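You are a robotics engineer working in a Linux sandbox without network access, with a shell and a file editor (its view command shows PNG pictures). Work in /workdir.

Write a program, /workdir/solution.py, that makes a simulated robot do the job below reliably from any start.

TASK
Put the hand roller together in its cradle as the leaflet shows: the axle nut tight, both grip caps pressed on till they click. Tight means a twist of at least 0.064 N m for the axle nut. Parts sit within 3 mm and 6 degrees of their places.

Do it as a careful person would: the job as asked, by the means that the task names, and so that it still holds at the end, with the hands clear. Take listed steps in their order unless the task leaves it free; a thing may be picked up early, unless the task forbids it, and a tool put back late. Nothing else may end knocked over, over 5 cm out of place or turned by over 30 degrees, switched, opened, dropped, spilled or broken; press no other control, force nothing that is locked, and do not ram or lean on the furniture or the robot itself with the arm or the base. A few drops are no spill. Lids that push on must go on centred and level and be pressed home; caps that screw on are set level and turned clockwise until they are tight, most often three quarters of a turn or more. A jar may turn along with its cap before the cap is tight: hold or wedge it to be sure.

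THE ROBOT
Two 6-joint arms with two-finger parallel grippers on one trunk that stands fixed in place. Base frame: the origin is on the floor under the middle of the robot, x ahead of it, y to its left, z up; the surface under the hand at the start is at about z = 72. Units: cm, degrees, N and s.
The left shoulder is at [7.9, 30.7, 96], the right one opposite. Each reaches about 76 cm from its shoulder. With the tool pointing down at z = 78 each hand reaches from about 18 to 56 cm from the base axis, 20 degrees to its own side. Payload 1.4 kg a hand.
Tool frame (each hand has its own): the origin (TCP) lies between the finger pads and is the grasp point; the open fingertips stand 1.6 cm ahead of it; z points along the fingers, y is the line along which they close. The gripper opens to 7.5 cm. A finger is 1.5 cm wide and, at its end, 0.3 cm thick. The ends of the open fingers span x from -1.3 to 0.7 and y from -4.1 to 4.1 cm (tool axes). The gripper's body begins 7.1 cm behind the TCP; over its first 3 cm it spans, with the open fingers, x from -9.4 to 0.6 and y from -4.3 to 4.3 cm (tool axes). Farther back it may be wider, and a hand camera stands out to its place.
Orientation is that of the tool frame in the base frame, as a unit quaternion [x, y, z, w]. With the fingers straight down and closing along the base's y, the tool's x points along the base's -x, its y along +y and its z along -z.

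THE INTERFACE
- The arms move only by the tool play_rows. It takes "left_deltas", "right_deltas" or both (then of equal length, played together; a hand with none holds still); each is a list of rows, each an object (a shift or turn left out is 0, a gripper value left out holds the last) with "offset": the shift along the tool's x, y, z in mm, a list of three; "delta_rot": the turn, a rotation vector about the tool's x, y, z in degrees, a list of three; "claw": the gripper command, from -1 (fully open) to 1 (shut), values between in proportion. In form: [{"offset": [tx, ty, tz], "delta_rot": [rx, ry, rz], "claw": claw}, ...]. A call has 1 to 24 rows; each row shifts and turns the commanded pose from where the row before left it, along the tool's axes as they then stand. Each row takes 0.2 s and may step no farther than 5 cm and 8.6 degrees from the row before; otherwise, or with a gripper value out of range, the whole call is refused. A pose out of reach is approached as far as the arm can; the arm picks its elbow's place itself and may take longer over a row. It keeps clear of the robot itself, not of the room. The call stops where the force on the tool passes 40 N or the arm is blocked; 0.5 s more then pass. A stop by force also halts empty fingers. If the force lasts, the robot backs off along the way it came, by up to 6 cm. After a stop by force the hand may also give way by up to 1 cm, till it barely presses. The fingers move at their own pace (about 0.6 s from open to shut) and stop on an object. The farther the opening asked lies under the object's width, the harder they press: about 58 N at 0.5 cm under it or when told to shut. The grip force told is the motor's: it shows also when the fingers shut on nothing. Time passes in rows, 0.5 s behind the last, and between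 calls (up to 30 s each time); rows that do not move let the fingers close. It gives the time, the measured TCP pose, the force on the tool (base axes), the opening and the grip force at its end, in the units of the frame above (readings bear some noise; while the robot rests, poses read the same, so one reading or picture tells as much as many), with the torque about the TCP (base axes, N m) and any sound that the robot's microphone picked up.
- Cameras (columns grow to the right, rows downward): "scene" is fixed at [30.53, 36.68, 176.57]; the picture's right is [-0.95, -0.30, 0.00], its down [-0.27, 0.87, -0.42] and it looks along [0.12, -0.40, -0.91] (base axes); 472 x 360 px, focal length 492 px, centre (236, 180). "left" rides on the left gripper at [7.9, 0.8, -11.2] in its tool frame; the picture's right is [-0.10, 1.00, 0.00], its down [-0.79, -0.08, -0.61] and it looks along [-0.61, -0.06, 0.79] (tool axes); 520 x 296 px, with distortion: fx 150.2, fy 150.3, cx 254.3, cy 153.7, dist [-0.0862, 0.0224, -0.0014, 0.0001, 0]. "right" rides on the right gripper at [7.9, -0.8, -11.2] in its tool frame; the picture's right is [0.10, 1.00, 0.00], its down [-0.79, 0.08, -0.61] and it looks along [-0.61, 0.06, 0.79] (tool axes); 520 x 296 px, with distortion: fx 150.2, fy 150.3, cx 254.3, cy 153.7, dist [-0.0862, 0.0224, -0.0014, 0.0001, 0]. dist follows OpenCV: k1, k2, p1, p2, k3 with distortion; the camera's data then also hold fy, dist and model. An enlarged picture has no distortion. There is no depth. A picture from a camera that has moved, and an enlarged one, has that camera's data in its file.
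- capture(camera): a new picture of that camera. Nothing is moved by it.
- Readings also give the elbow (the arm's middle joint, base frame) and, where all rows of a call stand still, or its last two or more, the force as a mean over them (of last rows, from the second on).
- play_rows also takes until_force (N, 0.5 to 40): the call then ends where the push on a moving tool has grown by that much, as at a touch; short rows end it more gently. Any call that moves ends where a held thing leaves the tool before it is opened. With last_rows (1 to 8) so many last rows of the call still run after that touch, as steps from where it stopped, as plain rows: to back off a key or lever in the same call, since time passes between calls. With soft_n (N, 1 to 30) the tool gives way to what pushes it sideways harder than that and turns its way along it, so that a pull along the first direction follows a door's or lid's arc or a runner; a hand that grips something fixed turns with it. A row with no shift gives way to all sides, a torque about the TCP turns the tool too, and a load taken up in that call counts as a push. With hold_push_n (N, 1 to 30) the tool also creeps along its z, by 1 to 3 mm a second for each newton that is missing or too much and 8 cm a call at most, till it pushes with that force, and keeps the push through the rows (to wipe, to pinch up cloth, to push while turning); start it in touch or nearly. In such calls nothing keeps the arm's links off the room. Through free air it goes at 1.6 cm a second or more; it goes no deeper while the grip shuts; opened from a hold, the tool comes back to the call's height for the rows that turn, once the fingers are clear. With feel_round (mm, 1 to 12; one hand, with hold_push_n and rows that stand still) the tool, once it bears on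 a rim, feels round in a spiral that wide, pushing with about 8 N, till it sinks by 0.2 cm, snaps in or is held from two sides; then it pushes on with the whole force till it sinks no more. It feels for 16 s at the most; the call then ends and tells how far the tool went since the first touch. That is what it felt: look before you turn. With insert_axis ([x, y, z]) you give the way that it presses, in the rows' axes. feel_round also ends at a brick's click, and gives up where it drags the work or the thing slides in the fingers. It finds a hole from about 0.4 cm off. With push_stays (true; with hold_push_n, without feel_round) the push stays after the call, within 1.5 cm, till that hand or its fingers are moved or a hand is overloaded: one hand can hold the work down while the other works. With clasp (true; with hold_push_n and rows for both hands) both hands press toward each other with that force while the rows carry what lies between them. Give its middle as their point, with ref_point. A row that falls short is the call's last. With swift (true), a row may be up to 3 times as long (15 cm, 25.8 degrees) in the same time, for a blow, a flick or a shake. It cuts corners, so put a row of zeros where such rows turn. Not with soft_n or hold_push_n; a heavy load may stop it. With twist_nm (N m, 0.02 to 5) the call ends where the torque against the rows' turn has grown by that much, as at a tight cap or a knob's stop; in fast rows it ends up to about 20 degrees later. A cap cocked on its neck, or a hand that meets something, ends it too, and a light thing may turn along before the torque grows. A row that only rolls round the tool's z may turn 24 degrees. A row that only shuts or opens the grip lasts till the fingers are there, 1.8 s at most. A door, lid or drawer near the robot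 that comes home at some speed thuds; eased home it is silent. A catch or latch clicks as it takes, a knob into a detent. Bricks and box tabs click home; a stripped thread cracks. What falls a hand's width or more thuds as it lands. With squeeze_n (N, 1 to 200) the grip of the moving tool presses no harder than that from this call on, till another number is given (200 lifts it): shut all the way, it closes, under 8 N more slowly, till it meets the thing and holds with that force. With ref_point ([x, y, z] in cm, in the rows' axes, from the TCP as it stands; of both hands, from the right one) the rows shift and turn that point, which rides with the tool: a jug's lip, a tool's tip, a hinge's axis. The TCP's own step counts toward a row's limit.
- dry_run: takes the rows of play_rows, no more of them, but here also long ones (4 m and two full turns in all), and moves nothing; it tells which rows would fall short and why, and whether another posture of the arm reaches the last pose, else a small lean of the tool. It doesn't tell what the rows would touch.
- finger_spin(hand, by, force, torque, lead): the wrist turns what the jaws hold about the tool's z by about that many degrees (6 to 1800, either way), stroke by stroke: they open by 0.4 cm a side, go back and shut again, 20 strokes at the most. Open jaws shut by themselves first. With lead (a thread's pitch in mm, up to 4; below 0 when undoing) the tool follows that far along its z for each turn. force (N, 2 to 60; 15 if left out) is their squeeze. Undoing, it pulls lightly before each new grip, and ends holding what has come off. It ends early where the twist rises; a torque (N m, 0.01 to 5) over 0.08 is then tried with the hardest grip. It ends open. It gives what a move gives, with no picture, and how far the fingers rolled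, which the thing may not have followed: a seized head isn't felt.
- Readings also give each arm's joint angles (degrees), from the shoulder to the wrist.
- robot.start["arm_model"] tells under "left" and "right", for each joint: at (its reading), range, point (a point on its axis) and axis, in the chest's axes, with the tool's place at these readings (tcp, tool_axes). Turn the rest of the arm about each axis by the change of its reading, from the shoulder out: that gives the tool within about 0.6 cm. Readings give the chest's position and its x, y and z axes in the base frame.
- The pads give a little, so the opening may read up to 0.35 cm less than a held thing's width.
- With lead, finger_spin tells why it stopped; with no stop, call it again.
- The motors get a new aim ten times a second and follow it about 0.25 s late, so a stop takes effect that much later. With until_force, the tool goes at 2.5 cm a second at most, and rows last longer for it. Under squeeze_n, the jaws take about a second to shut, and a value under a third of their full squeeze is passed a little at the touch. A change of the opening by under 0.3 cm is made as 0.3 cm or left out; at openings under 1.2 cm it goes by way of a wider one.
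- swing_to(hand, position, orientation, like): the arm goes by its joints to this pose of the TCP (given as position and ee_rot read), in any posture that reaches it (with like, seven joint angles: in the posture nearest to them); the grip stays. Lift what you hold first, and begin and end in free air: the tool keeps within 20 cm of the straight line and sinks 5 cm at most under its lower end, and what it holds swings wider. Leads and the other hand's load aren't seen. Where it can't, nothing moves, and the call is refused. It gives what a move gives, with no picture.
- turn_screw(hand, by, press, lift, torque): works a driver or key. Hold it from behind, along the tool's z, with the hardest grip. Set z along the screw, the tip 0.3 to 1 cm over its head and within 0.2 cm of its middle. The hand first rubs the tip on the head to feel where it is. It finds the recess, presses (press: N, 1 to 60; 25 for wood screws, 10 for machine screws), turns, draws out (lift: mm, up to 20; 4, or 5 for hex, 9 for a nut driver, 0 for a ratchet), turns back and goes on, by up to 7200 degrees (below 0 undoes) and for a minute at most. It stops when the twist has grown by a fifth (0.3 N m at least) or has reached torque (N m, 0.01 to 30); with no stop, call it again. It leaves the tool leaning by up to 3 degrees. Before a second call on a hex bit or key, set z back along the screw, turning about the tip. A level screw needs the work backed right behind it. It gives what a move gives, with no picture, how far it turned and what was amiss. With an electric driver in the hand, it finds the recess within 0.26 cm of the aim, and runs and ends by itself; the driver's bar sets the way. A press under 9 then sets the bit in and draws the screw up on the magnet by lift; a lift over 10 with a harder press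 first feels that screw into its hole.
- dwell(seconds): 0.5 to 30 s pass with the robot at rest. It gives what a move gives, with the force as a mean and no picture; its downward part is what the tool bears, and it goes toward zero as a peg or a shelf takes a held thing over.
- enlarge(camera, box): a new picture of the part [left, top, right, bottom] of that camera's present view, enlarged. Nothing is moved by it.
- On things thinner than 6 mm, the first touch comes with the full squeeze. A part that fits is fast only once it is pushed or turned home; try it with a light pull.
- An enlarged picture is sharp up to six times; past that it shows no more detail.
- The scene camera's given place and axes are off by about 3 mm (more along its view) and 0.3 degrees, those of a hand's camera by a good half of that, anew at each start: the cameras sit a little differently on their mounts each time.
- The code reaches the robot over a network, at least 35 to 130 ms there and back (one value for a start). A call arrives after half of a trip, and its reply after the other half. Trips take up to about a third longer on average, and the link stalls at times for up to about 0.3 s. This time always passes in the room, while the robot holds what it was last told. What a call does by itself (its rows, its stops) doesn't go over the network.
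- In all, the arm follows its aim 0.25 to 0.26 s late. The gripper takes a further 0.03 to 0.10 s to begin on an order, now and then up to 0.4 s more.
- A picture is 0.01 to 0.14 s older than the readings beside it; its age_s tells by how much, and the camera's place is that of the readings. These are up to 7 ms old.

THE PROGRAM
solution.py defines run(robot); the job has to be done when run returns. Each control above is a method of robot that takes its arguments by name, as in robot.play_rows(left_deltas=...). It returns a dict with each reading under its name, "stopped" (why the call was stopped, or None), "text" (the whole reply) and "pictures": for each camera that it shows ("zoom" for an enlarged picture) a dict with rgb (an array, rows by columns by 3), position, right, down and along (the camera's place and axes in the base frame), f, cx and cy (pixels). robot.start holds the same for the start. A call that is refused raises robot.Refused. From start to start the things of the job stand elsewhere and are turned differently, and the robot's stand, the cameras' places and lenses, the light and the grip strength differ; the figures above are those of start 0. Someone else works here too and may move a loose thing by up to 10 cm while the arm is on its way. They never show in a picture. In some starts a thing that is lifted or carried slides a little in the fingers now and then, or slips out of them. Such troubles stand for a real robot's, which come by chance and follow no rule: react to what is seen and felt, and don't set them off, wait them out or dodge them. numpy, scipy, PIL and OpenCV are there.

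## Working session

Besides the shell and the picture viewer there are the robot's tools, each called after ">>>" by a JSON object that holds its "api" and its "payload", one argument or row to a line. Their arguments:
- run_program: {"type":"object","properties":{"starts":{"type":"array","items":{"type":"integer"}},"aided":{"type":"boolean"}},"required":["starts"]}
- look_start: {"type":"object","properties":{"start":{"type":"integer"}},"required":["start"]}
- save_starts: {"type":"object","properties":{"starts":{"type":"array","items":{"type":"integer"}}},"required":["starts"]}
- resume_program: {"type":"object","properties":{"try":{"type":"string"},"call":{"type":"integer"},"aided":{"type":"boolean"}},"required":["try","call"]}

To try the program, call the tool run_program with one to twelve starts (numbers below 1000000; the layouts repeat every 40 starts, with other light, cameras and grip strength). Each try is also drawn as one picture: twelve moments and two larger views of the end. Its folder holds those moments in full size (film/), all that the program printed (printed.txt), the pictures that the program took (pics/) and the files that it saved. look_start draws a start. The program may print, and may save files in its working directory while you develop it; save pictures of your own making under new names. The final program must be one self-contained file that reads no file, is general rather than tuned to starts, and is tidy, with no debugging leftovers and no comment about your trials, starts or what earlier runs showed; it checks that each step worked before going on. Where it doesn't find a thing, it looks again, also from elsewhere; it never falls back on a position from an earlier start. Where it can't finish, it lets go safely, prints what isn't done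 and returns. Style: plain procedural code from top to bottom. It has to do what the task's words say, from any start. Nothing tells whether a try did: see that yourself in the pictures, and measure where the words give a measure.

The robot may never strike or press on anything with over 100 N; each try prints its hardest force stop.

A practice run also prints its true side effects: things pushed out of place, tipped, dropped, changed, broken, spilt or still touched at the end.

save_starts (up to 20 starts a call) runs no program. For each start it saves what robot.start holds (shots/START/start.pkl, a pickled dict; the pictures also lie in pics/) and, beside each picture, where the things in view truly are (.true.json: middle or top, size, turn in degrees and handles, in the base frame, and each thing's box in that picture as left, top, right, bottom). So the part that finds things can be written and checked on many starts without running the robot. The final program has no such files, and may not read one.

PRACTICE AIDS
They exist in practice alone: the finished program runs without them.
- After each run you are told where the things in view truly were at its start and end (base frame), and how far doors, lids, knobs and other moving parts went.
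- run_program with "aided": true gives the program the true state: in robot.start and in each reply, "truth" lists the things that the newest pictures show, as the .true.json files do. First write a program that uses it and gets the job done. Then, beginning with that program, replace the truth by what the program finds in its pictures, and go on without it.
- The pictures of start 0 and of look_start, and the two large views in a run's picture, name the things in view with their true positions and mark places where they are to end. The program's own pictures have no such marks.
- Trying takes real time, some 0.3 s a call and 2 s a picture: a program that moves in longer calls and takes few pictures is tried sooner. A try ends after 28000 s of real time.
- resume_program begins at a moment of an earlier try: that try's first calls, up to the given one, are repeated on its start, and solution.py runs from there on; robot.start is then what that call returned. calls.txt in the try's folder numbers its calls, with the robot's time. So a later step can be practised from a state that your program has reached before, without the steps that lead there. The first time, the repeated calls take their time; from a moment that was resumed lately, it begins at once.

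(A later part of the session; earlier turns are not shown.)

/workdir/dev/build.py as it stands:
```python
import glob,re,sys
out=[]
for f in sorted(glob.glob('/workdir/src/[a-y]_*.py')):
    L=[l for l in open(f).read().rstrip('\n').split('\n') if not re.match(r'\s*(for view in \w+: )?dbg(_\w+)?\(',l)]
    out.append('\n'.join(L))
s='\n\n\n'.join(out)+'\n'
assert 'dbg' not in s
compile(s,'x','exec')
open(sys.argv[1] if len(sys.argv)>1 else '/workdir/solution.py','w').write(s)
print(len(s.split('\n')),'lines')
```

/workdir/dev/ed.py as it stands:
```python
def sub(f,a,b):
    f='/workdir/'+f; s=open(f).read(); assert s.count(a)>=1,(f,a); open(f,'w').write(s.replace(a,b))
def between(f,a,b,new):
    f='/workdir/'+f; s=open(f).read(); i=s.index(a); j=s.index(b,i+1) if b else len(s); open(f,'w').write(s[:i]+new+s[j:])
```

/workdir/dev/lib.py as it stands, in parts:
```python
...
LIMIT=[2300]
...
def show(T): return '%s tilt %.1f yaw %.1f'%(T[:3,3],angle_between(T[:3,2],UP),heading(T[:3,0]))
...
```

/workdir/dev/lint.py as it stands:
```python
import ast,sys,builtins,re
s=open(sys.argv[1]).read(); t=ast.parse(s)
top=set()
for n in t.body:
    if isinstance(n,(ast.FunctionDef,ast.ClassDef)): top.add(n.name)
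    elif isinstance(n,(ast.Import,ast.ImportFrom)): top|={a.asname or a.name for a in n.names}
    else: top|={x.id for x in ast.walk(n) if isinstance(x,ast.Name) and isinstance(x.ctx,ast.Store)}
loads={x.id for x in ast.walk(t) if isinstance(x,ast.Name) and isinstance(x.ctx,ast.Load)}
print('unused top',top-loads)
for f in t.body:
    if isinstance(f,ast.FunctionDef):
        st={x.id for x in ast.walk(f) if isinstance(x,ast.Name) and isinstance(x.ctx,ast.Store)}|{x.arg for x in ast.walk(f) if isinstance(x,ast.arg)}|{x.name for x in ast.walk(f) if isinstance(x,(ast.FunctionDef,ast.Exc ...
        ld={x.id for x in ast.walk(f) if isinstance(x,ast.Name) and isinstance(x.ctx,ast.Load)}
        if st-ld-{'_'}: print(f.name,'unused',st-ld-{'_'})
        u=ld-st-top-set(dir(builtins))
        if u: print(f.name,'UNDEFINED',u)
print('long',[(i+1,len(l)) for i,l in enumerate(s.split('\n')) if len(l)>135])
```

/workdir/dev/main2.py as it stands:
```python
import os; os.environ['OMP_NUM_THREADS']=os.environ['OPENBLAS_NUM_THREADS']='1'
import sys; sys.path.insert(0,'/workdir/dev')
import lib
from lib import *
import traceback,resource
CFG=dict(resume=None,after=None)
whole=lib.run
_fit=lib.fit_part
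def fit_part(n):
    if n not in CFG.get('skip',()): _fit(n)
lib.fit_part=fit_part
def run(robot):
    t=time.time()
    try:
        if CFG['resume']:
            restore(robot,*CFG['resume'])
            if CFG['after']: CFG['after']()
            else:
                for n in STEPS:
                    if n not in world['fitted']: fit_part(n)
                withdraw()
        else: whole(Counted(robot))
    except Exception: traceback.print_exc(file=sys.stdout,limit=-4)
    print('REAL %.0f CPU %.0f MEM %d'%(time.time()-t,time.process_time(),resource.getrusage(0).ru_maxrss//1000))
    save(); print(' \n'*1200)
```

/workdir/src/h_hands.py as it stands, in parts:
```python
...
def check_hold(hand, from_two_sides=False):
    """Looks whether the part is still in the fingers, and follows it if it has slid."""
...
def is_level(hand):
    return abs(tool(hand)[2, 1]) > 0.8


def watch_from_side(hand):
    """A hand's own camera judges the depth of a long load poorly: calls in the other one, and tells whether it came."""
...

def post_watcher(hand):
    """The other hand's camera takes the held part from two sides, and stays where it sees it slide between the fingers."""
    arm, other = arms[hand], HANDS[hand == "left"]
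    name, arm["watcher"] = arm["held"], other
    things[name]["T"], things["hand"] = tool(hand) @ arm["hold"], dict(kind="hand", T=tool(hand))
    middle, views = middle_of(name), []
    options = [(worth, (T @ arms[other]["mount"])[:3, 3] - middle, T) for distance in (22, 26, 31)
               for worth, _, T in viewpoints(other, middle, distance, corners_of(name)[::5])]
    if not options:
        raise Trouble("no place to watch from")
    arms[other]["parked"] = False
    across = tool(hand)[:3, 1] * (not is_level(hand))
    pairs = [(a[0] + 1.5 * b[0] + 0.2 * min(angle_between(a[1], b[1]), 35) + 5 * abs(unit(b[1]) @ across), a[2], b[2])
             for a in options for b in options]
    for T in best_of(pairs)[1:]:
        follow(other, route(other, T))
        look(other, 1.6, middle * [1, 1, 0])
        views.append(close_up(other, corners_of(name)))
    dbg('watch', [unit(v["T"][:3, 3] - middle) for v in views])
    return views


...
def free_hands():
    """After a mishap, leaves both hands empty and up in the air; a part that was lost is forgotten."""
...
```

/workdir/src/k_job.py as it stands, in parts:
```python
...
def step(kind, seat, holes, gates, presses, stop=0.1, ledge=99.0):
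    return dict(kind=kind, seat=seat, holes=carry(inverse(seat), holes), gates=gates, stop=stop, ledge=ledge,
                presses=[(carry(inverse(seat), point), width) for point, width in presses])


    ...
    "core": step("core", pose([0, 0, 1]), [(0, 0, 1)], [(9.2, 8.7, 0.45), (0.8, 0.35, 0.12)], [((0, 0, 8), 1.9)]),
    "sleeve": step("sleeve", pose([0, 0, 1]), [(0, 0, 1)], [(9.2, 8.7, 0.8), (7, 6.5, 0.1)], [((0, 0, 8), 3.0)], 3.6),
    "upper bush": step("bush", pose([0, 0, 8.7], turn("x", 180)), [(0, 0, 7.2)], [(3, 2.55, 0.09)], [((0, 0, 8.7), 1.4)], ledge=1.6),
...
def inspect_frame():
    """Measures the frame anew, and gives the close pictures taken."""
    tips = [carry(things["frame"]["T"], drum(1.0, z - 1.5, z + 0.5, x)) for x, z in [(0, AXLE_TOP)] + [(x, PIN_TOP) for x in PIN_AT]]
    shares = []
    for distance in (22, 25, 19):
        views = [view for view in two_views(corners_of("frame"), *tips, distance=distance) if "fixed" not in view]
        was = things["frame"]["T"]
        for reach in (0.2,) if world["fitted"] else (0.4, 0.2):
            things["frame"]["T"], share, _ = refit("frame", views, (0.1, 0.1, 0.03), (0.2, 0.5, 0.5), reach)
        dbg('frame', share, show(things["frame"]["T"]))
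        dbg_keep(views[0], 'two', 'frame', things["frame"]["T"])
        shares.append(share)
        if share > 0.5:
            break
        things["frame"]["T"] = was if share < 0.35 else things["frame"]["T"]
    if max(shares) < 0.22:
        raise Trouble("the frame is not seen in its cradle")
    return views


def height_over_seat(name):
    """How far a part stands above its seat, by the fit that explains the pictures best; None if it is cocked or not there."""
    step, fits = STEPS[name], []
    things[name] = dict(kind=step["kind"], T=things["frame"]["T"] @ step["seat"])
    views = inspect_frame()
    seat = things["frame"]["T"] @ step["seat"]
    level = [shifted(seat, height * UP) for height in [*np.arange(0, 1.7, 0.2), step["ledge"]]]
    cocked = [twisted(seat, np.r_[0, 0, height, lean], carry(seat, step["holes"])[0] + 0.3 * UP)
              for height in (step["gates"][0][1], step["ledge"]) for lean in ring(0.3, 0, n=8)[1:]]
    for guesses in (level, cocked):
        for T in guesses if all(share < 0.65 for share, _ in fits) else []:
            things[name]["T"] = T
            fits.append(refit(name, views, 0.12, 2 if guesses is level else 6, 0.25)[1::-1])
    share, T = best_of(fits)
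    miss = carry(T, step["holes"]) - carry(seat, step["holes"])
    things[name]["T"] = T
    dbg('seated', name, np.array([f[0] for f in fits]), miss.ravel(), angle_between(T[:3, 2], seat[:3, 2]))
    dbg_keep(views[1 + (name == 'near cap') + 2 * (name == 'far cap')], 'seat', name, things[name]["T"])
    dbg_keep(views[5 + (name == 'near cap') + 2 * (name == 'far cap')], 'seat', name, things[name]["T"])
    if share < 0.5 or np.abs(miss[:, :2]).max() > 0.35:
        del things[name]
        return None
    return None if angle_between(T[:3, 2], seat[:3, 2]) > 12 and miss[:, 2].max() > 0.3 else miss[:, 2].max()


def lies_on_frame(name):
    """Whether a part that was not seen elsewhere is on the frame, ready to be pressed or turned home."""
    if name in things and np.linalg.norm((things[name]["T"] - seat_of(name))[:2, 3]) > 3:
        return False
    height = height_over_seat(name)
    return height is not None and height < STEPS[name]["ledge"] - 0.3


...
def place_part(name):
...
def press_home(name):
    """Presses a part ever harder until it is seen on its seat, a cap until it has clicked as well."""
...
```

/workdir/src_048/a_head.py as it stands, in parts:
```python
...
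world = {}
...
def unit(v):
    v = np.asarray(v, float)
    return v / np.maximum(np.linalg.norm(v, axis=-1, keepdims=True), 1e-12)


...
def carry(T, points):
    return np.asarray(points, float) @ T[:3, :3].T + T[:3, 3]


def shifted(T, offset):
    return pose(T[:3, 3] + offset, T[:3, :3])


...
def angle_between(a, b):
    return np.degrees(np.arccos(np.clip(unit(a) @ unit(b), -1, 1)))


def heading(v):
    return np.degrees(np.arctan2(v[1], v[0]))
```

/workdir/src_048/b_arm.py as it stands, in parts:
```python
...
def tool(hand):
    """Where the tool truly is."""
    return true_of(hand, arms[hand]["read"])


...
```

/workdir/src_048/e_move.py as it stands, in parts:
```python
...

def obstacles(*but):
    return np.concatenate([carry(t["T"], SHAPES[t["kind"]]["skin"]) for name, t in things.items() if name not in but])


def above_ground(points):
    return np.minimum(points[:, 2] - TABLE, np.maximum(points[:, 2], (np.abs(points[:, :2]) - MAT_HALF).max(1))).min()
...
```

```bash
cd /workdir; grep -hE '^ *[0-9]+ frame [0-9]' runs/048_*/printed.txt | awk '{print $3}' | sort -n | head -30 | tr '\n' ' '; echo; diff src_048/h_hands.py src/h_hands.py | head -90; grep -n 'def wake' -A22 src/b_arm.py
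```

```text
0.38 0.42 0.42 0.45 0.48 0.51 0.52 0.52 0.56 0.56 0.57 0.59 0.59 0.60 0.60 0.62 0.62 0.62 0.62 0.63 0.63 0.63 0.64 0.64 0.64 0.65 0.65 0.66 0.66 0.66 
3c3
< SQUEEZE = dict(bush=30, core=20, sleeve=2, nut=15, cap=12, grip=40, arm=55)
---
> SQUEEZE = dict(bush=30, core=20, sleeve=30, nut=15, cap=12, grip=40, arm=55)
42c42
<     shut(hand, SQUEEZE[kind])
---
>     shut(hand, 3 if squashes(kind, plan["width"]) else SQUEEZE[kind])
137c137
<         if not arms[hand]["watcher"]:
---
>         if not is_level(hand):
161c161,165
<     while len(caught) < 14 and astray < 3:
---
>     for count in range(17):
>         if astray == 3:
>             break
>         if count == 3 and watch_from_side(hand):
>             caught = []
204a209,223
> def is_level(hand):
>     return abs(tool(hand)[2, 1]) > 0.8
> 
> 
> def watch_from_side(hand):
>     """A hand's own camera judges the depth of a long load poorly: calls in the other one, and tells whether it came."""
>     if arms[hand]["watcher"] or np.ptp(SHAPES[things[arms[hand]["held"]]["kind"]]["corners"], axis=0).max() < 5:
>         return False
>     try:
>         check_hold(hand, True)
>     except Trouble:
>         recall_watcher(hand)
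>     return arms[hand]["watcher"] is not None
> 
> 
206c225
<     """A level hand's camera sees its load only edge on: the other one takes it from two sides, and stays over it."""
---
>     """The other hand's camera takes the held part from two sides, and stays where it sees it slide between the fingers."""
216c235,237
<     pairs = [(a[0] + 1.5 * b[0] + 0.2 * min(angle_between(a[1], b[1]), 35), a[2], b[2]) for a in options for b in options]
---
>     across = tool(hand)[:3, 1] * (not is_level(hand))
>     pairs = [(a[0] + 1.5 * b[0] + 0.2 * min(angle_between(a[1], b[1]), 35) + 5 * abs(unit(b[1]) @ across), a[2], b[2])
>              for a in options for b in options]
238c259
<     check_hold(hand, abs(tool(hand)[2, 1]) > 0.8)
---
>     check_hold(hand, is_level(hand))
140:def wake(robot):
141-    world.update(robot=robot, origin=np.array([0.0, 0.0, MAT_HEIGHT]), dice=np.random.default_rng(0), clicks=0,
142-                 fitted=[], failures=[], mishaps=(Trouble, ValueError, robot.Refused))
143-    for hand in HANDS:
144-        read, picture = read_pose(robot.start, hand), robot.start["pictures"][hand]
145-        arms[hand] = dict(read=read, play=0.0, model=MODEL_MEAN.copy(), cov=np.diag(MODEL_SPREAD ** 2),
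146-                          mount=inverse(read) @ camera_pose(picture), size=np.array(picture["rgb"].shape[1::-1]),
147-                          lens=(picture["f"], np.array([picture["cx"], picture["cy"]])), held=None, parked=True,
148-                          calibrated=False, lost=False, watcher=None, ahead=np.zeros(3))
149-    take_in(robot.start)
150-
151-
152-def play(hand, path, claw=None, start=None, **options):
153-    """Runs through poses as the arm reads them, one row each, from a start or from its present reading."""
154-    last, arms[hand]["ahead"] = arms[hand]["read"] if start is None else start, np.zeros(3)
155-    for first in range(0, len(path), 24):
156-        rows = []
157-        for T in path[first:first + 24]:
158-            step, last = inverse(last) @ T, T
159-            rows.append({"offset": (10 * step[:3, 3]).tolist(), "delta_rot": np.degrees(rotvec(step)).tolist()})
160-        if claw is not None:
161-            rows[0]["claw"] = float(claw)
162-        reply = take_in(world["robot"].play_rows(**{hand + "_deltas": rows}, **options))
```

```bash
cd /workdir; cat > /tmp/e1.py <<'EOF'
import sys; sys.path.insert(0,'/workdir/dev')
from ed import *
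h='src/h_hands.py'
sub(h,'''    for count in range(17):
        if astray == 3:
            break
        if count == 3 and watch_from_side(hand):
            caught = []
''','''    while len(caught) < 17 and astray < 3:
''')
between(h,'def is_level(hand):','def post_watcher(hand):','')
sub(h,'''"""The other hand's camera takes the held part from two sides, and stays where it sees it slide between the fingers."""''',
 '''"""A level hand's camera sees its load only edge on: the other one takes it from two sides, and stays over it."""''')
sub(h,'''    across = tool(hand)[:3, 1] * (not is_level(hand))
    pairs = [(a[0] + 1.5 * b[0] + 0.2 * min(angle_between(a[1], b[1]), 35) + 5 * abs(unit(b[1]) @ across), a[2], b[2])
             for a in options for b in options]
''','''    pairs = [(a[0] + 1.5 * b[0] + 0.2 * min(angle_between(a[1], b[1]), 35), a[2], b[2]) for a in options for b in options]
''')
sub(h,'if not is_level(hand):','if not arms[hand]["watcher"]:')
sub(h,'check_hold(hand, is_level(hand))','check_hold(hand, abs(tool(hand)[2, 1]) > 0.8)')
e='src/e_move.py'
sub(e,'''def obstacles(*but):
    return np.concatenate([carry(t["T"], SHAPES[t["kind"]]["skin"]) for name, t in things.items() if name not in but])
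''','''def obstacles(*but):
    """Points on all things but these, and where a part that has not been checked yet may hang."""
    known = [thing for name, thing in things.items() if name not in but]
    return np.concatenate([carry(thing["T"], SHAPES[thing["kind"]]["skin"]) for thing in known + world.get("unchecked", [])])
''')
k='src/k_job.py'
sub(k,'[((0, 0, 8), 3.0)], 3.6),','[((0, 0, 8), 3.0)], 3.6, 7.0),')
sub(k,'''    views = inspect_frame()
    seat = things''','''    world["unchecked"] = [dict(kind=step["kind"], T=shifted(things[name]["T"], step["ledge"] * UP))]
    try:
        views = inspect_frame()
    finally:
        del world["unchecked"]
    seat = things''')
sub(k,'np.abs(miss[:, :2]).max() > 0.35:','np.abs(miss[:, :2]).max() > step["gates"][0][2] + 0.25:')
sub(k,'max(shares) < 0.22','max(shares) < 0.3')
EOF
python3 /tmp/e1.py; diff src_048/h_hands.py src/h_hands.py | head -40; sed -n 1,12p src/k_job.py; cat dev/ed.py; grep -n 'def restore' -A25 dev/lib.py
cat > solution.py <<'EOF'
import sys; sys.path.insert(0,'/workdir/dev')
from main2 import *
LIMIT[0]=3600
CFG['resume']=('048_start25',1020)
EOF
grep -n CHECKPOINT runs/048_start25/printed.txt | tail -8;  grep -n CHECKPOINT runs/048_start23/printed.txt | tail -8
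```

```text
3c3
< SQUEEZE = dict(bush=30, core=20, sleeve=2, nut=15, cap=12, grip=40, arm=55)
---
> SQUEEZE = dict(bush=30, core=20, sleeve=30, nut=15, cap=12, grip=40, arm=55)
42c42
<     shut(hand, SQUEEZE[kind])
---
>     shut(hand, 3 if squashes(kind, plan["width"]) else SQUEEZE[kind])
161c161
<     while len(caught) < 14 and astray < 3:
---
>     while len(caught) < 17 and astray < 3:
# ---------------------------------------------------------------- the leaflet's steps
# Seats are in the frame's own axes.  A gate is a height over the seat at which a
# hole meets something, a height at which it has passed that, and its play there.
# A press is a point of the seated part with the fingers' opening for it.

def step(kind, seat, holes, gates, presses, stop=0.1, ledge=99.0):
    return dict(kind=kind, seat=seat, holes=carry(inverse(seat), holes), gates=gates, stop=stop, ledge=ledge,
                presses=[(carry(inverse(seat), point), width) for point, width in presses])


def cap_step(x):
    return step("cap", pose([x, 0, 5.9]), [(x, 0, 5.9)], [(0.9, 0.55, 0.12)], [((x, 0, 7.1), 0)])
def sub(f,a,b):
    f='/workdir/'+f; s=open(f).read(); assert s.count(a)>=1,(f,a); open(f,'w').write(s.replace(a,b))
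def between(f,a,b,new):
    f='/workdir/'+f; s=open(f).read(); i=s.index(a); j=s.index(b,i+1) if b else len(s); open(f,'w').write(s[:i]+new+s[j:])
90:def restore(robot,run,n):
91-    w,a,t=pickle.load(open('/workdir/runs/%s/state_%d.pkl'%(run,n),'rb'))
92-    world.update(w); arms.update(a); things.update(t); world['robot']=Counted(robot,n); world['reply']={}
93-    world['mishaps']=(Trouble,ValueError,robot.Refused)
94-    for a in arms.values(): a.setdefault('watcher',None); a.setdefault('ahead',np.zeros(3))
95-    take_in(robot.start)
96-def dbg_frame(hand):
97-    n=arms[hand]['held']; things[n]['T']=tool(hand)@arms[hand]['hold']; C=corners_of(n)
98-    v=close_up(hand,np.r_[C,C-2*UP]); F=things['frame']['T']
99-    G,s,_=fit_shape([v],SHAPES['frame'],F,spread_of((0.15,.15,.05),0.01),others_than('frame','fixtures'),0.25); dbg_keep(v,'gate','frame',G)
100-    return 'frame seen %s %.2f'%((G-F)[:3,3]*10,s)
101-def dbg_ahead(hand):
102-    if np.linalg.norm(arms[hand]['ahead'])>1.4: dbg('AHEAD',hand,arms[hand]['ahead'],arms[hand]['force'])
247:  582 CHECKPOINT nut 541
343: 1098 CHECKPOINT near cap 802
448: 1291 CHECKPOINT near cap 1020
480: 1422 CHECKPOINT near cap 1135
535: 1515 CHECKPOINT near cap 1233
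610: 1754 CHECKPOINT near cap 1429
680: 1996 CHECKPOINT near cap 1622
802: 2343 CHECKPOINT near cap 1871
429: 1162 CHECKPOINT grip 996
462: 1251 CHECKPOINT arm 1081
472: 1288 CHECKPOINT arm 1106
489: 1505 CHECKPOINT arm 1212
506: 1758 CHECKPOINT arm 1321
523: 1991 CHECKPOINT arm 1426
540: 2247 CHECKPOINT arm 1535
557: 2481 CHECKPOINT arm 1641
```

```bash
cd /workdir; for d in runs/04[5678]_*; do l=$(grep -m1 'search sleeve' $d/printed.txt | cut -c1-90); [ -n "$l" ] && echo "$(basename $d) $l"; done
cat > solution.py <<'EOF'
import sys; sys.path.insert(0,'/workdir/dev')
from main2 import *
LIMIT[0]=1500
CFG['skip']=['upper bush','grip','arm','nut','near cap','far cap']
EOF
```

```text
045_start12    73 search sleeve 0.97 [-14.51   3.19  -0.02] tilt 0.0 yaw 0.5
045_start15    72 search sleeve 0.99 [ 3.16 34.29  0.  ] tilt 0.2 yaw -2.6
045_start16    79 search sleeve 0.95 [-13.13  19.48   0.  ] tilt 0.2 yaw -1.5
045_start18    78 search sleeve 0.99 [-11.65  31.49   0.  ] tilt 0.3 yaw 1.1
045_start19    72 search sleeve 0.97 [-12.83  11.29  -0.01] tilt 0.1 yaw 1.4
045_start43    83 search sleeve 0.98 [-2.72 -4.32  0.  ] tilt 0.2 yaw 0.3
045_start9    86 search sleeve 0.99 [-12.72   0.88  -0.01] tilt 0.1 yaw 0.3
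046_start128    86 search sleeve 1.00 [-1.63 18.28 -0.02] tilt 0.1 yaw 0.5
046_start43    82 search sleeve 0.98 [-2.72 -4.32  0.  ] tilt 0.2 yaw -0.8
046_start46    88 search sleeve 0.98 [-11.64  27.6   -0.  ] tilt 0.2 yaw -0.3
046_start48    82 search sleeve 0.99 [-1.63 18.29 -0.01] tilt 0.1 yaw -0.0
046_start49    89 search sleeve 0.97 [-12.73   0.89   0.01] tilt 0.2 yaw 3.1
046_start56    80 search sleeve 0.97 [-13.14  19.48   0.  ] tilt 0.2 yaw -1.3
046_start83    81 search sleeve 0.98 [-2.72 -4.31  0.  ] tilt 0.2 yaw -3.0
046_start86    83 search sleeve 0.99 [-11.64  27.6    0.02] tilt 0.2 yaw -0.3
046_start88    82 search sleeve 0.99 [-1.63 18.28 -0.02] tilt 0.1 yaw 0.8
046_start89    85 search sleeve 0.98 [-12.73   0.87  -0.02] tilt 0.3 yaw 1.4
048_start21    79 search sleeve 0.96 [-12.32  28.18   0.  ] tilt 0.1 yaw -8.9
048_start23    80 search sleeve 0.97 [-7.71 22.   -0.  ] tilt 0.2 yaw -3.0
048_start25    80 search sleeve 0.99 [ 2.68 10.99 -0.02] tilt 0.1 yaw 1.6
048_start48    81 search sleeve 0.98 [-1.63 18.29 -0.01] tilt 0.1 yaw -0.2
048_start49    92 search sleeve 0.97 [-12.73   0.89   0.01] tilt 0.1 yaw 1.8
048_start61    76 search sleeve 0.97 [-12.32  28.18   0.01] tilt 0.0 yaw -7.2
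048_start63    77 search sleeve 0.98 [-7.72 21.99 -0.03] tilt 0.1 yaw -2.5
048_start65    81 search sleeve 0.99 [ 2.68 10.99 -0.02] tilt 0.1 yaw -0.5
048_start67    82 search sleeve 0.98 [ -2.12 -14.52  -0.01] tilt 0.2 yaw 1.0
048_start69    83 search sleeve 1.00 [-7.96 34.79  0.02] tilt 0.3 yaw 6.3
```

>>> {"api": "run_program", "payload": {
  "starts": [129,109,101,168,55]
}}

```text
start 129: the program ran to its end; ended at 511 s after 451 calls; force stops 0; side effects: none; picture: runs/051_start129/film.png
truly, at the start (base frame, cm): nylon bush middle [43.1, 13.8, 73.3], turned 16.0 degrees; roller core middle [43.9, 8.6, 76.1], turned 133.0 degrees; rubber sleeve middle [44.8, -1.1, 76.1], turned -47.0 degrees; nylon bush middle [61.0, 22.0, 73.3], turned 90.0 degrees; wooden grip middle [58.7, -35.7, 73.7], turned -30.0 degrees; side arm middle [53.2, -3.2, 74.5], turned -110.0 degrees; axle nut middle [50.2, -37.0, 73.1], turned 177.0 degrees; grip cap middle [43.0, -29.0, 73.2], turned -45.0 degrees; grip cap middle [46.5, -24.7, 73.2], turned 88.0 degrees; project board middle [57.5, -2.0, 74.3], turned -90.0 degrees; roller frame middle [63.0, -3.7, 77.7], turned -90.0 degrees
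truly, at the end (base frame, cm): nylon bush middle [63.0, 4.1, 73.6], turned 90.0 degrees; roller core middle [63.0, 4.1, 77.1], turned 132.0 degrees; rubber sleeve middle [63.0, 4.1, 77.1], turned -34.0 degrees; nylon bush middle [61.0, 22.0, 73.3], turned 90.0 degrees; wooden grip middle [58.7, -35.7, 73.7], turned -30.0 degrees; side arm middle [53.2, -3.2, 74.5], turned -110.0 degrees; axle nut middle [50.2, -37.0, 73.1], turned 177.0 degrees; grip cap middle [43.0, -29.0, 73.2], turned -45.0 degrees; grip cap middle [46.5, -24.7, 73.2], turned 88.0 degrees
  0.08 -0.01] 0.23
Not done: upper bush, grip, arm, nut, near cap, far cap
REAL 476 CPU 35 MEM 267

start 109: the program ran to its end; ended at 388 s after 339 calls; force stops 0; side effects: none; picture: runs/051_start109/film.png
truly, at the start (base frame, cm): nylon bush middle [52.1, 22.7, 73.3], turned -80.0 degrees; roller core middle [41.6, 24.6, 76.1], turned 119.0 degrees; rubber sleeve middle [49.6, 37.8, 76.1], turned 119.0 degrees; nylon bush middle [61.0, 27.0, 73.3], turned 90.0 degrees; wooden grip middle [51.7, -31.6, 73.7], turned 175.0 degrees; side arm middle [47.2, 1.7, 74.3], turned -26.0 degrees; axle nut middle [56.3, 9.1, 73.1], turned -28.0 degrees; grip cap middle [42.3, -24.4, 73.2], turned -82.0 degrees; grip cap middle [61.3, -19.5, 73.2], turned -24.0 degrees; project board middle [57.5, 3.0, 74.3], turned -90.0 degrees
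truly, at the end (base frame, cm): nylon bush middle [63.1, 9.0, 73.6], turned -127.0 degrees; roller core middle [63.1, 9.0, 77.1], turned 106.0 degrees; rubber sleeve middle [63.0, 9.0, 77.1], turned 75.0 degrees; nylon bush middle [61.0, 27.0, 73.3], turned 90.0 degrees; wooden grip middle [51.7, -31.6, 73.7], turned 175.0 degrees; side arm middle [47.2, 1.7, 74.3], turned -26.0 degrees; axle nut middle [56.3, 9.1, 73.1], turned -28.0 degrees; grip cap middle [42.3, -24.4, 73.2], turned -82.0 degrees; grip cap middle [61.3, -19.5, 73.2], turned -24.0 degrees
 -0.05 -0.04] 0.25
Not done: upper bush, grip, arm, nut, near cap, far cap
REAL 356 CPU 32 MEM 263

start 101: the program ran to its end; ended at 372 s after 356 calls; force stops 0; side effects: none; picture: runs/051_start101/film.png
truly, at the start (base frame, cm): nylon bush middle [31.3, -6.5, 73.3], turned 55.0 degrees; roller core middle [38.2, 11.6, 76.1], turned 162.0 degrees; rubber sleeve middle [25.2, 36.2, 76.1], turned -82.0 degrees; nylon bush middle [41.0, 32.0, 73.3], turned 90.0 degrees; wooden grip middle [34.2, -23.7, 73.7], turned -93.0 degrees; side arm middle [37.0, 23.0, 74.3], turned 173.0 degrees; axle nut middle [41.4, -7.9, 73.1], turned 25.0 degrees; grip cap middle [36.1, 7.2, 73.2], turned 36.0 degrees; grip cap middle [21.4, -16.6, 73.2], turned -164.0 degrees; roller frame middle [43.0, 6.3, 77.7], turned -90.0 degrees; project board middle [37.5, 8.0, 74.3], turned -90.0 degrees
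truly, at the end (base frame, cm): nylon bush middle [43.0, 14.0, 73.6], turned 78.0 degrees; roller core middle [43.1, 14.0, 77.1], turned 180.0 degrees; rubber sleeve middle [43.1, 13.9, 77.1], turned -159.0 degrees; nylon bush middle [41.0, 32.0, 73.3], turned 90.0 degrees; wooden grip middle [34.2, -23.7, 73.7], turned -93.0 degrees; side arm middle [37.1, 23.0, 74.3], turned 173.0 degrees; axle nut middle [41.4, -7.9, 73.1], turned 25.0 degrees; grip cap middle [36.1, 7.2, 73.2], turned 36.0 degrees; grip cap middle [21.4, -16.6, 73.2], turned -164.0 degrees; roller frame middle [43.0, 6.3, 77.7], turned -90.0 degrees; project board middle [37.5, 8.0, 74.3], turned -90.0 degrees
 -0.09  0.01] 0.48
Not done: upper bush, grip, arm, nut, near cap, far cap
REAL 373 CPU 29 MEM 269

start 168: the program ran to its end; ended at 440 s after 409 calls; force stops 0; side effects: none; picture: runs/051_start168/film.png
truly, at the start (base frame, cm): nylon bush middle [59.6, -21.6, 73.3], turned -117.0 degrees; roller core middle [55.2, 27.2, 76.1], turned -179.0 degrees; rubber sleeve middle [55.9, 11.3, 76.1], turned 177.0 degrees; nylon bush middle [61.0, 17.0, 73.3], turned 90.0 degrees; wooden grip middle [45.1, -21.9, 73.7], turned -30.0 degrees; side arm middle [50.1, -6.8, 75.1], turned 13.0 degrees; axle nut middle [40.4, 8.2, 72.9], turned -49.0 degrees; grip cap middle [49.2, -38.9, 73.2], turned 65.0 degrees; project board middle [57.5, -7.0, 74.3], turned -90.0 degrees; roller frame middle [63.0, -8.7, 77.7], turned -90.0 degrees
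truly, at the end (base frame, cm): roller core middle [63.0, -1.0, 77.1], turned 155.0 degrees; rubber sleeve middle [63.1, -1.0, 77.1], turned 155.0 degrees; nylon bush middle [61.0, 17.0, 73.3], turned 90.0 degrees; wooden grip middle [45.1, -21.9, 73.7], turned -30.0 degrees; side arm middle [50.2, -6.8, 75.1], turned 13.0 degrees; axle nut middle [40.4, 8.2, 72.9], turned -49.0 degrees; grip cap middle [49.2, -38.9, 73.2], turned 65.0 degrees
  0.02 -0.05] 0.49
Not done: upper bush, grip, arm, nut, near cap, far cap
REAL 429 CPU 29 MEM 259

start 55: the program ran to its end; ended at 392 s after 374 calls; force stops 0; side effects: none; picture: runs/051_start55/film.png
truly, at the start (base frame, cm): nylon bush middle [39.8, -14.8, 73.3], turned -109.0 degrees; roller core middle [26.6, -6.6, 76.1], turned -87.0 degrees; rubber sleeve middle [45.7, 32.3, 76.1], turned -128.0 degrees; nylon bush middle [46.0, 22.0, 73.3], turned 90.0 degrees; wooden grip middle [46.0, -26.0, 73.7], turned -82.0 degrees; side arm middle [39.0, 9.8, 74.3], turned -91.0 degrees; axle nut middle [41.3, -34.3, 73.1], turned -154.0 degrees; grip cap middle [41.1, -29.4, 73.2], turned 144.0 degrees; grip cap middle [28.2, 2.8, 73.2], turned 40.0 degrees; project board middle [42.5, -2.0, 74.3], turned -90.0 degrees; roller frame middle [48.0, -3.7, 77.7], turned -90.0 degrees
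truly, at the end (base frame, cm): nylon bush middle [48.1, 4.0, 73.6], turned -99.0 degrees; roller core middle [48.1, 4.0, 77.1], turned -48.0 degrees; rubber sleeve middle [48.0, 4.0, 77.1], turned -134.0 degrees; nylon bush middle [46.0, 22.0, 73.3], turned 90.0 degrees; wooden grip middle [46.0, -26.0, 73.7], turned -82.0 degrees; side arm middle [39.0, 9.8, 74.3], turned -91.0 degrees; axle nut middle [41.3, -34.3, 73.1], turned -154.0 degrees; grip cap middle [41.1, -29.4, 73.2], turned 144.0 degrees; grip cap middle [28.2, 2.8, 73.2], turned 40.0 degrees
  0.02  0.01] 0.30
Not done: upper bush, grip, arm, nut, near cap, far cap
REAL 453 CPU 26 MEM 259
```

```bash
cd /workdir; for d in runs/051_*; do echo "== $d"; awk '/CHECKPOINT sleeve/{f=1} f' $d/printed.txt | grep -E 'PLAN|shut|in fingers|caught|seated|Trying|PRESS|hangs' | cut -c1-150; done
```

```text
== runs/051_start101
  277 PLAN sleeve True left -0.31 [ 0.14  0.35 -0.92] [ 0.36 -0.13 -0.92] [5.51 5.87 4.58]
  288 shut 0.68 46.30 [-1.  -0.4 -0.2]
  288 in fingers 0.93 [-1.86 -1.81 -0.12  0.04  0.05  0.  ] [2.64 1.54 7.1 ]
  323 caught at [0.1  0.03] [0. 0.] [ 0.16 -0.01  6.92] [ 0.16 -0.01  6.92]
  331 caught at [ 0.02 -0.08] [-0.09 -0.01] [ 0.22 -0.03  6.97] [ 0.13 -0.05  6.97]
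  362 seated sleeve [0.87 0.86 0.87 0.86 0.42 0.4  0.35 0.34 0.34 0.27] [ 0.06 -0.09  0.01] 0.48
== runs/051_start109
  308 PLAN sleeve True left -0.95 [ 0.7   0.1  -0.71] [ 0.67 -0.25 -0.7 ] [5.61 5.95 4.61]
  324 shut 0.67 36.60 [-0.5 -0.5  1.2]
  324 in fingers 0.87 [-0.45 -2.35  0.35 -0.2  -0.03  0.  ] [ 5.01 -1.6   5.68]
  375 seated sleeve [0.84 0.66 0.34 0.32 0.29 0.28 0.31 0.35 0.36 0.47] [-0.01 -0.05 -0.04] 0.25
== runs/051_start129
  426 PLAN sleeve True left -0.97 [ 0.55 -0.44 -0.71] [ 0.61 -0.35 -0.71] [5.49 6.09 4.63]
  438 shut 0.65 41.90 [0.  1.  1.8]
  438 in fingers 0.92 [-0.36  0.9   0.31  0.12 -0.02 -0.  ] [5.04 1.6  5.72]
  498 seated sleeve [0.9  0.9  0.36 0.36 0.35 0.41 0.38 0.41 0.41 0.61] [ 0.01  0.08 -0.01] 0.23
== runs/051_start168
  311 PLAN sleeve True right -1.09 [ 0.61  0.5  -0.61] [ 0.69  0.39 -0.61] [5.54 5.94 4.58]
  328 shut 0.60 30.50 [0.3 0.2 1.3]
  328 in fingers 0.92 [ 0.02 -0.54  0.2   0.06 -0.07 -0.  ] [ 5.7  -1.49  5.19]
  362 caught at [-0.07 -0.01] [0. 0.] [0.26 0.16 7.03] [0.29 0.17 7.01]
  374 caught at [0.07 0.06] [0.09 0.03] [0.3  0.14 7.01] [0.4  0.17 7.01]
  385 caught at [ 0.16 -0.04] [ 0.05 -0.05] [0.18 0.05 7.14] [0.23 0.01 7.14]
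  393 caught at [-0.   -0.12] [-0.   -0.05] [0.31 0.09 7.  ] [0.3  0.05 7.  ]
  427 seated sleeve [0.88 0.63 0.55 0.55 0.35 0.38 0.32 0.33 0.33 0.57] [ 0.07  0.02 -0.05] 0.49
== runs/051_start55
  255 PLAN sleeve True left -0.37 [ 0.38 -0.01 -0.92] [ 0.38 -0.07 -0.92] [5.62 5.97 4.58]
  266 shut 0.70 42.40 [ 0.1 -0.9  1.1]
  266 in fingers 0.91 [-1.92  1.2   0.23  0.14 -0.1  -0.  ] [2.48 1.61 7.12]
  298 caught at [-0.08 -0.02] [0. 0.] [0.02 0.02 6.97] [0.02 0.02 6.97]
  307 caught at [ 0.12 -0.03] [0.08 0.01] [ 0.16 -0.06  7.09] [ 0.3  -0.07  7.07]
  316 caught at [0.06 0.07] [0.03 0.04] [ 0.07 -0.    6.98] [0.1  0.04 6.98]
  327 caught at [ 0.14 -0.06] [ 0.   -0.01] [ 0.11 -0.07  7.03] [ 0.12 -0.08  7.03]
  345 caught at [ 0.06 -0.  ] [-0.04  0.01] [ 0.07 -0.06  7.02] [ 0.02 -0.05  7.02]
  381 seated sleeve [0.82 0.81 0.53 0.52 0.43 0.41 0.4  0.43 0.42 0.52] [-0.01  0.02  0.01] 0.30
```

```bash
cd /workdir; cp -r src src_051; python3 dev/build.py; python3 dev/lint.py solution.py; cp solution.py /tmp/built_051.py
cat > solution.py <<'EOF'
import sys; sys.path.insert(0,'/workdir/dev')
from main2 import *
LIMIT[0]=2100
CFG['resume']=('048_start25',1020)
def go():
    name='near cap'
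    try:
        lib.free_hands()
        if not lib.lies_on_frame(name):
            lib.inspect_frame(); lib.place_part(name)
        lib.press_home(name); world['fitted'].append(name)
    except Trouble as t:
        print('Trying again:',t); lib.free_hands()
    if name not in world['fitted']: lib.fit_part(name)
    print('DONE')
CFG['after']=go
EOF
```

```text
2172 lines
unused top {'heading'}
long []
```

>>> {"api": "resume_program", "payload": {
  "try": "048_start25",
  "call": 1020
}}

```text
start 25: the program ran to its end; ended at 1530 s after 249 calls; force stops 0; side effects: none; picture: runs/052_start25/film.png
truly, at the start (base frame, cm): nylon bush middle [48.2, 28.5, 73.3], turned 94.0 degrees; roller core middle [38.0, 17.3, 76.1], turned 129.0 degrees; rubber sleeve middle [55.2, 19.0, 76.1], turned 165.0 degrees; nylon bush middle [56.0, 32.0, 73.3], turned 90.0 degrees; wooden grip middle [36.9, -15.1, 73.7], turned 105.0 degrees; side arm middle [43.5, 7.3, 75.1], turned -90.0 degrees; axle nut middle [36.5, 12.0, 73.1], turned -88.0 degrees; grip cap middle [42.2, 18.5, 73.2], turned -9.0 degrees; grip cap middle [48.2, -21.2, 73.2], turned 149.0 degrees; project board middle [52.5, 8.0, 74.3], turned -90.0 degrees; roller frame middle [58.0, 6.3, 77.7], turned -90.0 degrees
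truly, at the end (base frame, cm): roller core middle [58.0, 14.0, 77.1], turned 133.0 degrees; rubber sleeve middle [58.0, 14.0, 77.1], turned 169.0 degrees; nylon bush middle [58.0, 14.0, 80.5], turned 62.0 degrees; wooden grip middle [58.0, 2.8, 77.1], turned 91.0 degrees; side arm middle [58.0, 6.3, 79.9], turned -90.0 degrees; axle nut middle [58.0, 14.0, 82.2], turned -89.0 degrees; grip cap middle [42.2, 18.5, 73.2], turned -9.0 degrees; grip cap middle [58.0, 6.2, 79.2], turned 176.0 degrees; roller frame middle [58.0, 6.3, 77.7], turned -90.0 degrees; project board middle [52.5, 8.0, 74.3], turned -90.0 degrees; hand roller leaflet middle [82.8, -1.6, 85.3], turned -93.0 degrees
.9  0.89 0.33 0.3  0.31 0.26 0.2  0.17 0.  ] [ 0.01 -0.01  0.02] 0.75
DONE
REAL 406 CPU 12 MEM 135
```

```bash
cd /workdir; grep -vE '^\s*$| low | push ' runs/052_start25/printed.txt | cut -c1-190 | head -50; grep -n 'heading' src/* dev/*.py | head; sed -n 1,60p dev/build.py
```

```text
 1303 surprise right 0 [ 0.65 -0.63 -0.79 -0.39 -0.46  0.14]
 1305 frame 0.58 [ 5.59  5.95 -0.03] tilt 0.3 yaw -90.1
 1305 seated near cap [0.28 0.22 0.36 0.42 0.32 0.19 0.18 0.14 0.32 0.   0.5  0.57 0.84 0.53 0.35 0.34 0.31 0.56 0.   0.   0.   0.   0.   0.   0.   0.  ] [-0.04 -0.03  0.45] 25.68
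 1317 frame 0.78 [5.49 5.95 0.03] tilt 0.2 yaw -90.0
 1323 surprise right 0 [-1.02  1.69 -1.28 -0.3  -0.47  0.39]
 1324 closely near cap 0.87 [ 5.5  -1.88  6.34] tilt 25.9 yaw -86.5 -> [ 5.5  -1.88  6.34] tilt 25.9 yaw -86.5
 1324 PLAN near cap True left -2.25 [ 0.42 -0.22 -0.88] [ 0.7   0.   -0.71] [ 5.51 -1.86  6.03]
 1342 hover near cap 0.92 [-0.28  0.12  0.02  0.06  0.07 -0.04]
 1346 at grasp [-0.19  0.51 -0.28  0.01  0.03 -0.  ] [-0.1 -0.8  1. ]
 1349 shut 1.31 13.50 [ 2.3 -0.6  0.5]
 1349 in fingers 0.35 [-1.35  0.5  -0.27  0.02 -0.02 -0.  ] [0.62 0.06 1.36]
 1351 hold 88 0.72 [ 1.15 -0.31  0.51] [ -0.49 -24.69   0.38] 1.31
 1354 surprise left 0 [-3.29  1.94 -0.57 -0.19 -0.17  0.06]
 1356 hold 6 0.85 [ 0.05 -0.03 -0.21] [-0.43  0.09  0.16] 1.31
 1357 NOTE 1082 left hand out of reach, approached as far as the arm can: row 1 (row 1: the arm can't take that pose from this posture; short by 0.6 cm and 1.0 degrees)
 1358 NOTE 1084 left hand out of reach, approached as far as the arm can: row 1 (row 1: the arm can't take that pose from this posture; short by 0.4 cm and 0.0 degrees)
 1360 NOTE 1086 left hand out of reach, approached as far as the arm can: row 1 (row 1: the arm can't take that pose from this posture; short by 0.3 cm and 0.0 degrees)
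 1363 NOTE 1090 left hand out of reach, approached as far as the arm can: row 1 (row 1: the arm can't take that pose from this posture; short by 0.4 cm and 0.0 degrees)
 1363 AHEAD left [ 1.23 -0.86  0.  ] [-0.3  1.5  0.6]
 1364 AHEAD left [ 1.36 -0.93  0.  ] [ 2.6 -0.5 -0.7]
 1365 NOTE 1092 left hand out of reach, approached as far as the arm can: row 1 (row 1: the arm can't take that pose from this posture; short by 0.4 cm and 1.0 degrees)
 1365 AHEAD left [ 1.51 -1.03  0.  ] [-0.6  0.2  0.8]
 1365 AHEAD left [ 1.74 -1.13  0.  ] [ 8.1 -3.9 -1.2]
 1366 NOTE 1094 left hand out of reach, approached as far as the arm can: row 1 (row 1: the arm can't take that pose from this posture; short by 0.5 cm and 0.0 degrees)
 1366 AHEAD left [ 1.97 -1.29  0.  ] [ 3.1 -1.6  0.9]
Trying again: the left hand is held back by something
 1385 CHECKPOINT near cap 1110
 1392 closely near cap 0.92 [-4.01 15.01 -0.01] tilt 0.2 yaw 121.2 -> [-4.01 15.02  0.  ] tilt 0.0 yaw 121.2
 1392 PLAN near cap True left -1.36 [ 0.49 -0.08 -0.87] [ 0.43 -0.25 -0.87] [ 5.51 -1.86  6.03]
 1398 hover near cap 0.97 [ 0.17 -0.03 -0.06 -0.02  0.04  0.  ]
 1402 at grasp [-0.05  0.36  0.5  -0.03 -0.01 -0.01] [-3.6  0.8  3.9]
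 1405 shut 1.30 14.20 [1.1 0.2 0. ]
 1405 in fingers 0.93 [-0.63  0.54  0.47 -0.04 -0.01  0.  ] [0.69 0.01 1.78]
 1408 hold 1 0.98 [ 0.17 -0.01 -0.43] [-0.18 -0.45  0.1 ] 1.31
 1412 hold 1 0.95 [ 0.21  0.05 -0.38] [-0.19 -0.28  0.11] 1.31
 1416 lined up [0.04 0.17]
 1420 hold 35 0.82 [ 0.49 -0.03 -0.74] [ 0.12 14.41 -0.14] 1.31
 1420 caught at [ 0.15 -0.15] [0. 0.] [ 0.26 -0.17  0.83] [ 0.06 -0.06  0.89]
 1426 lined up [0.08 0.02]
 1432 hold 1 0.88 [ 0.39  0.07 -0.92] [ 0.06 -0.98 -0.06] 1.31
 1432 caught at [ 0.06 -0.  ] [-0.07  0.07] [ 0.28 -0.12  0.86] [0.13 0.   0.9 ]
 1454 lined up [0.02 0.01]
 1457 hold 1 0.93 [ 0.08  0.01 -0.15] [ 0.07 -0.32 -0.07] 1.31
 1457 caught at [-0.14  0.12] [-0.15  0.1 ] [ 0.21 -0.12  1.23] [ 0.05 -0.02  1.23]
 1459 lined up [0.01 0.16]
 1467 hold 1 0.88 [-0.14 -0.05  0.37] [ 0.08  3.74 -0.07] 1.31
 1485 frame 0.72 [5.5  5.98 0.04] tilt 0.2 yaw -89.9
 1485 seated near cap [0.84 0.84 0.84 0.4  0.29 0.36 0.29 0.35 0.29 0.  ] [-0.02  0.02  0.15] 0.47
 1485 PRESS near cap left [ 0.47 -0.17 -0.87] 28
 1496 lined up [0.   0.07]
src/a_head.py:87:def heading(v):
dev/lib.py:78:def show(T): return '%s tilt %.1f yaw %.1f'%(T[:3,3],angle_between(T[:3,2],UP),heading(T[:3,0]))
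dev/sim.py:23:    return 'dir %s x%.0f'%(T[:3,2],heading(-T[:3,0]))
dev/t_block.py:15:            R=facing(heading(z),pitch); T=pose(np.array(place)-R@[.5,0,1.6],R); h=m.group(2); q=joints_for(h,T)[0]; _,P,A=chain(h,q)
dev/t_mc.py:34:    return name,mode,cx,cy,s,carry(T,SHAPES[kind]['middle'])[:2].round(1),round(heading(T[:3,0])),r[0],round(r[1],1),round(time.time()-t,1)
import glob,re,sys
out=[]
for f in sorted(glob.glob('/workdir/src/[a-y]_*.py')):
    L=[l for l in open(f).read().rstrip('\n').split('\n') if not re.match(r'\s*(for view in \w+: )?dbg(_\w+)?\(',l)]
    out.append('\n'.join(L))
s='\n\n\n'.join(out)+'\n'
assert 'dbg' not in s
compile(s,'x','exec')
open(sys.argv[1] if len(sys.argv)>1 else '/workdir/solution.py','w').write(s)
print(len(s.split('\n')),'lines')
```

```bash
cd /workdir; python3 - <<'EOF'
import sys; sys.path.insert(0,'/workdir/dev')
from ed import *
s=open('/workdir/src/a_head.py').read()
i=s.index('def heading(v):'); open('/workdir/src/a_head.py','w').write(s[:i].rstrip('\n')+'\n')
sub('dev/lib.py','def show(T):','def heading(v): return np.degrees(np.arctan2(v[1], v[0]))\ndef show(T):')
EOF
tail -4 src/a_head.py
cat > solution.py <<'EOF'
import sys; sys.path.insert(0,'/workdir/dev')
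from main2 import *
LIMIT[0]=2400
CFG['resume']=('048_start23',1106)
def go():
    name='arm'
    try:
        lib.free_hands()
        if not lib.lies_on_frame(name):
            lib.inspect_frame(); lib.place_part(name)
        lib.press_home(name); world['fitted'].append(name)
    except Trouble as t:
        print('Trying again:',t); lib.free_hands()
    if name not in world['fitted']: lib.fit_part(name)
    print('DONE')
CFG['after']=go
EOF
python3 -c "
import sys; sys.path.insert(0,'/workdir/dev'); import main2; print('ok')"
```

```text
def angle_between(a, b):
    return np.degrees(np.arccos(np.clip(unit(a) @ unit(b), -1, 1)))
ok
```

>>> {"api": "resume_program", "payload": {
  "try": "048_start23",
  "call": 1106
}}

```text
start 23: the program ran to its end; ended at 1597 s after 194 calls; force stops 0; side effects: none; picture: runs/053_start23/film.png
truly, at the start (base frame, cm): nylon bush middle [48.0, 32.5, 73.3], turned 72.0 degrees; roller core middle [41.2, 32.8, 76.1], turned 48.0 degrees; rubber sleeve middle [44.8, 25.0, 76.1], turned -105.0 degrees; nylon bush middle [56.0, 27.0, 73.3], turned 90.0 degrees; wooden grip middle [53.9, -30.5, 73.7], turned 2.0 degrees; side arm middle [38.4, -2.8, 74.3], turned -127.0 degrees; axle nut middle [42.9, -29.1, 73.1], turned 113.0 degrees; grip cap middle [50.4, -5.5, 73.2], turned -47.0 degrees; grip cap middle [34.9, -23.7, 72.7], turned 84.0 degrees; project board middle [52.5, 3.0, 74.3], turned -90.0 degrees; roller frame middle [58.0, 1.3, 77.7], turned -90.0 degrees
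truly, at the end (base frame, cm): nylon bush middle [58.1, 8.9, 73.6], turned 66.0 degrees; roller core middle [58.1, 8.9, 77.1], turned 26.0 degrees; rubber sleeve middle [58.2, 9.0, 77.1], turned 114.0 degrees; nylon bush middle [58.1, 8.9, 80.5], turned 60.0 degrees; wooden grip middle [57.9, -2.3, 77.1], turned 90.0 degrees; side arm middle [58.0, 1.3, 79.9], turned -90.0 degrees; axle nut middle [42.9, -29.1, 73.1], turned 113.0 degrees; grip cap middle [50.4, -5.5, 73.2], turned -47.0 degrees; grip cap middle [34.9, -23.7, 72.7], turned 84.0 degrees; roller frame middle [58.0, 1.2, 77.7], turned -90.0 degrees; project board middle [52.5, 3.0, 74.3], turned -90.0 degrees; hand roller leaflet middle [85.2, 3.4, 85.3], turned -89.0 degrees
2 0.  ] [-0.04  0.04  0.05 -0.01  0.06  0.02  0.02  0.06 -0.  ] 0.34
DONE
REAL 460 CPU 107 MEM 345
```

```bash
cd /workdir; python3 dev/build.py; python3 dev/lint.py solution.py; cp solution.py /tmp/built_054.py; rm -rf src_054; cp -r src src_054; grep -nE 'dbg|open\(|pickle|import ' solution.py
```

```text
2168 lines
unused top set()
long []
8:import cv2
9:import numpy as np
10:from scipy.ndimage import gaussian_filter1d
11:from scipy.spatial import ConvexHull
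```

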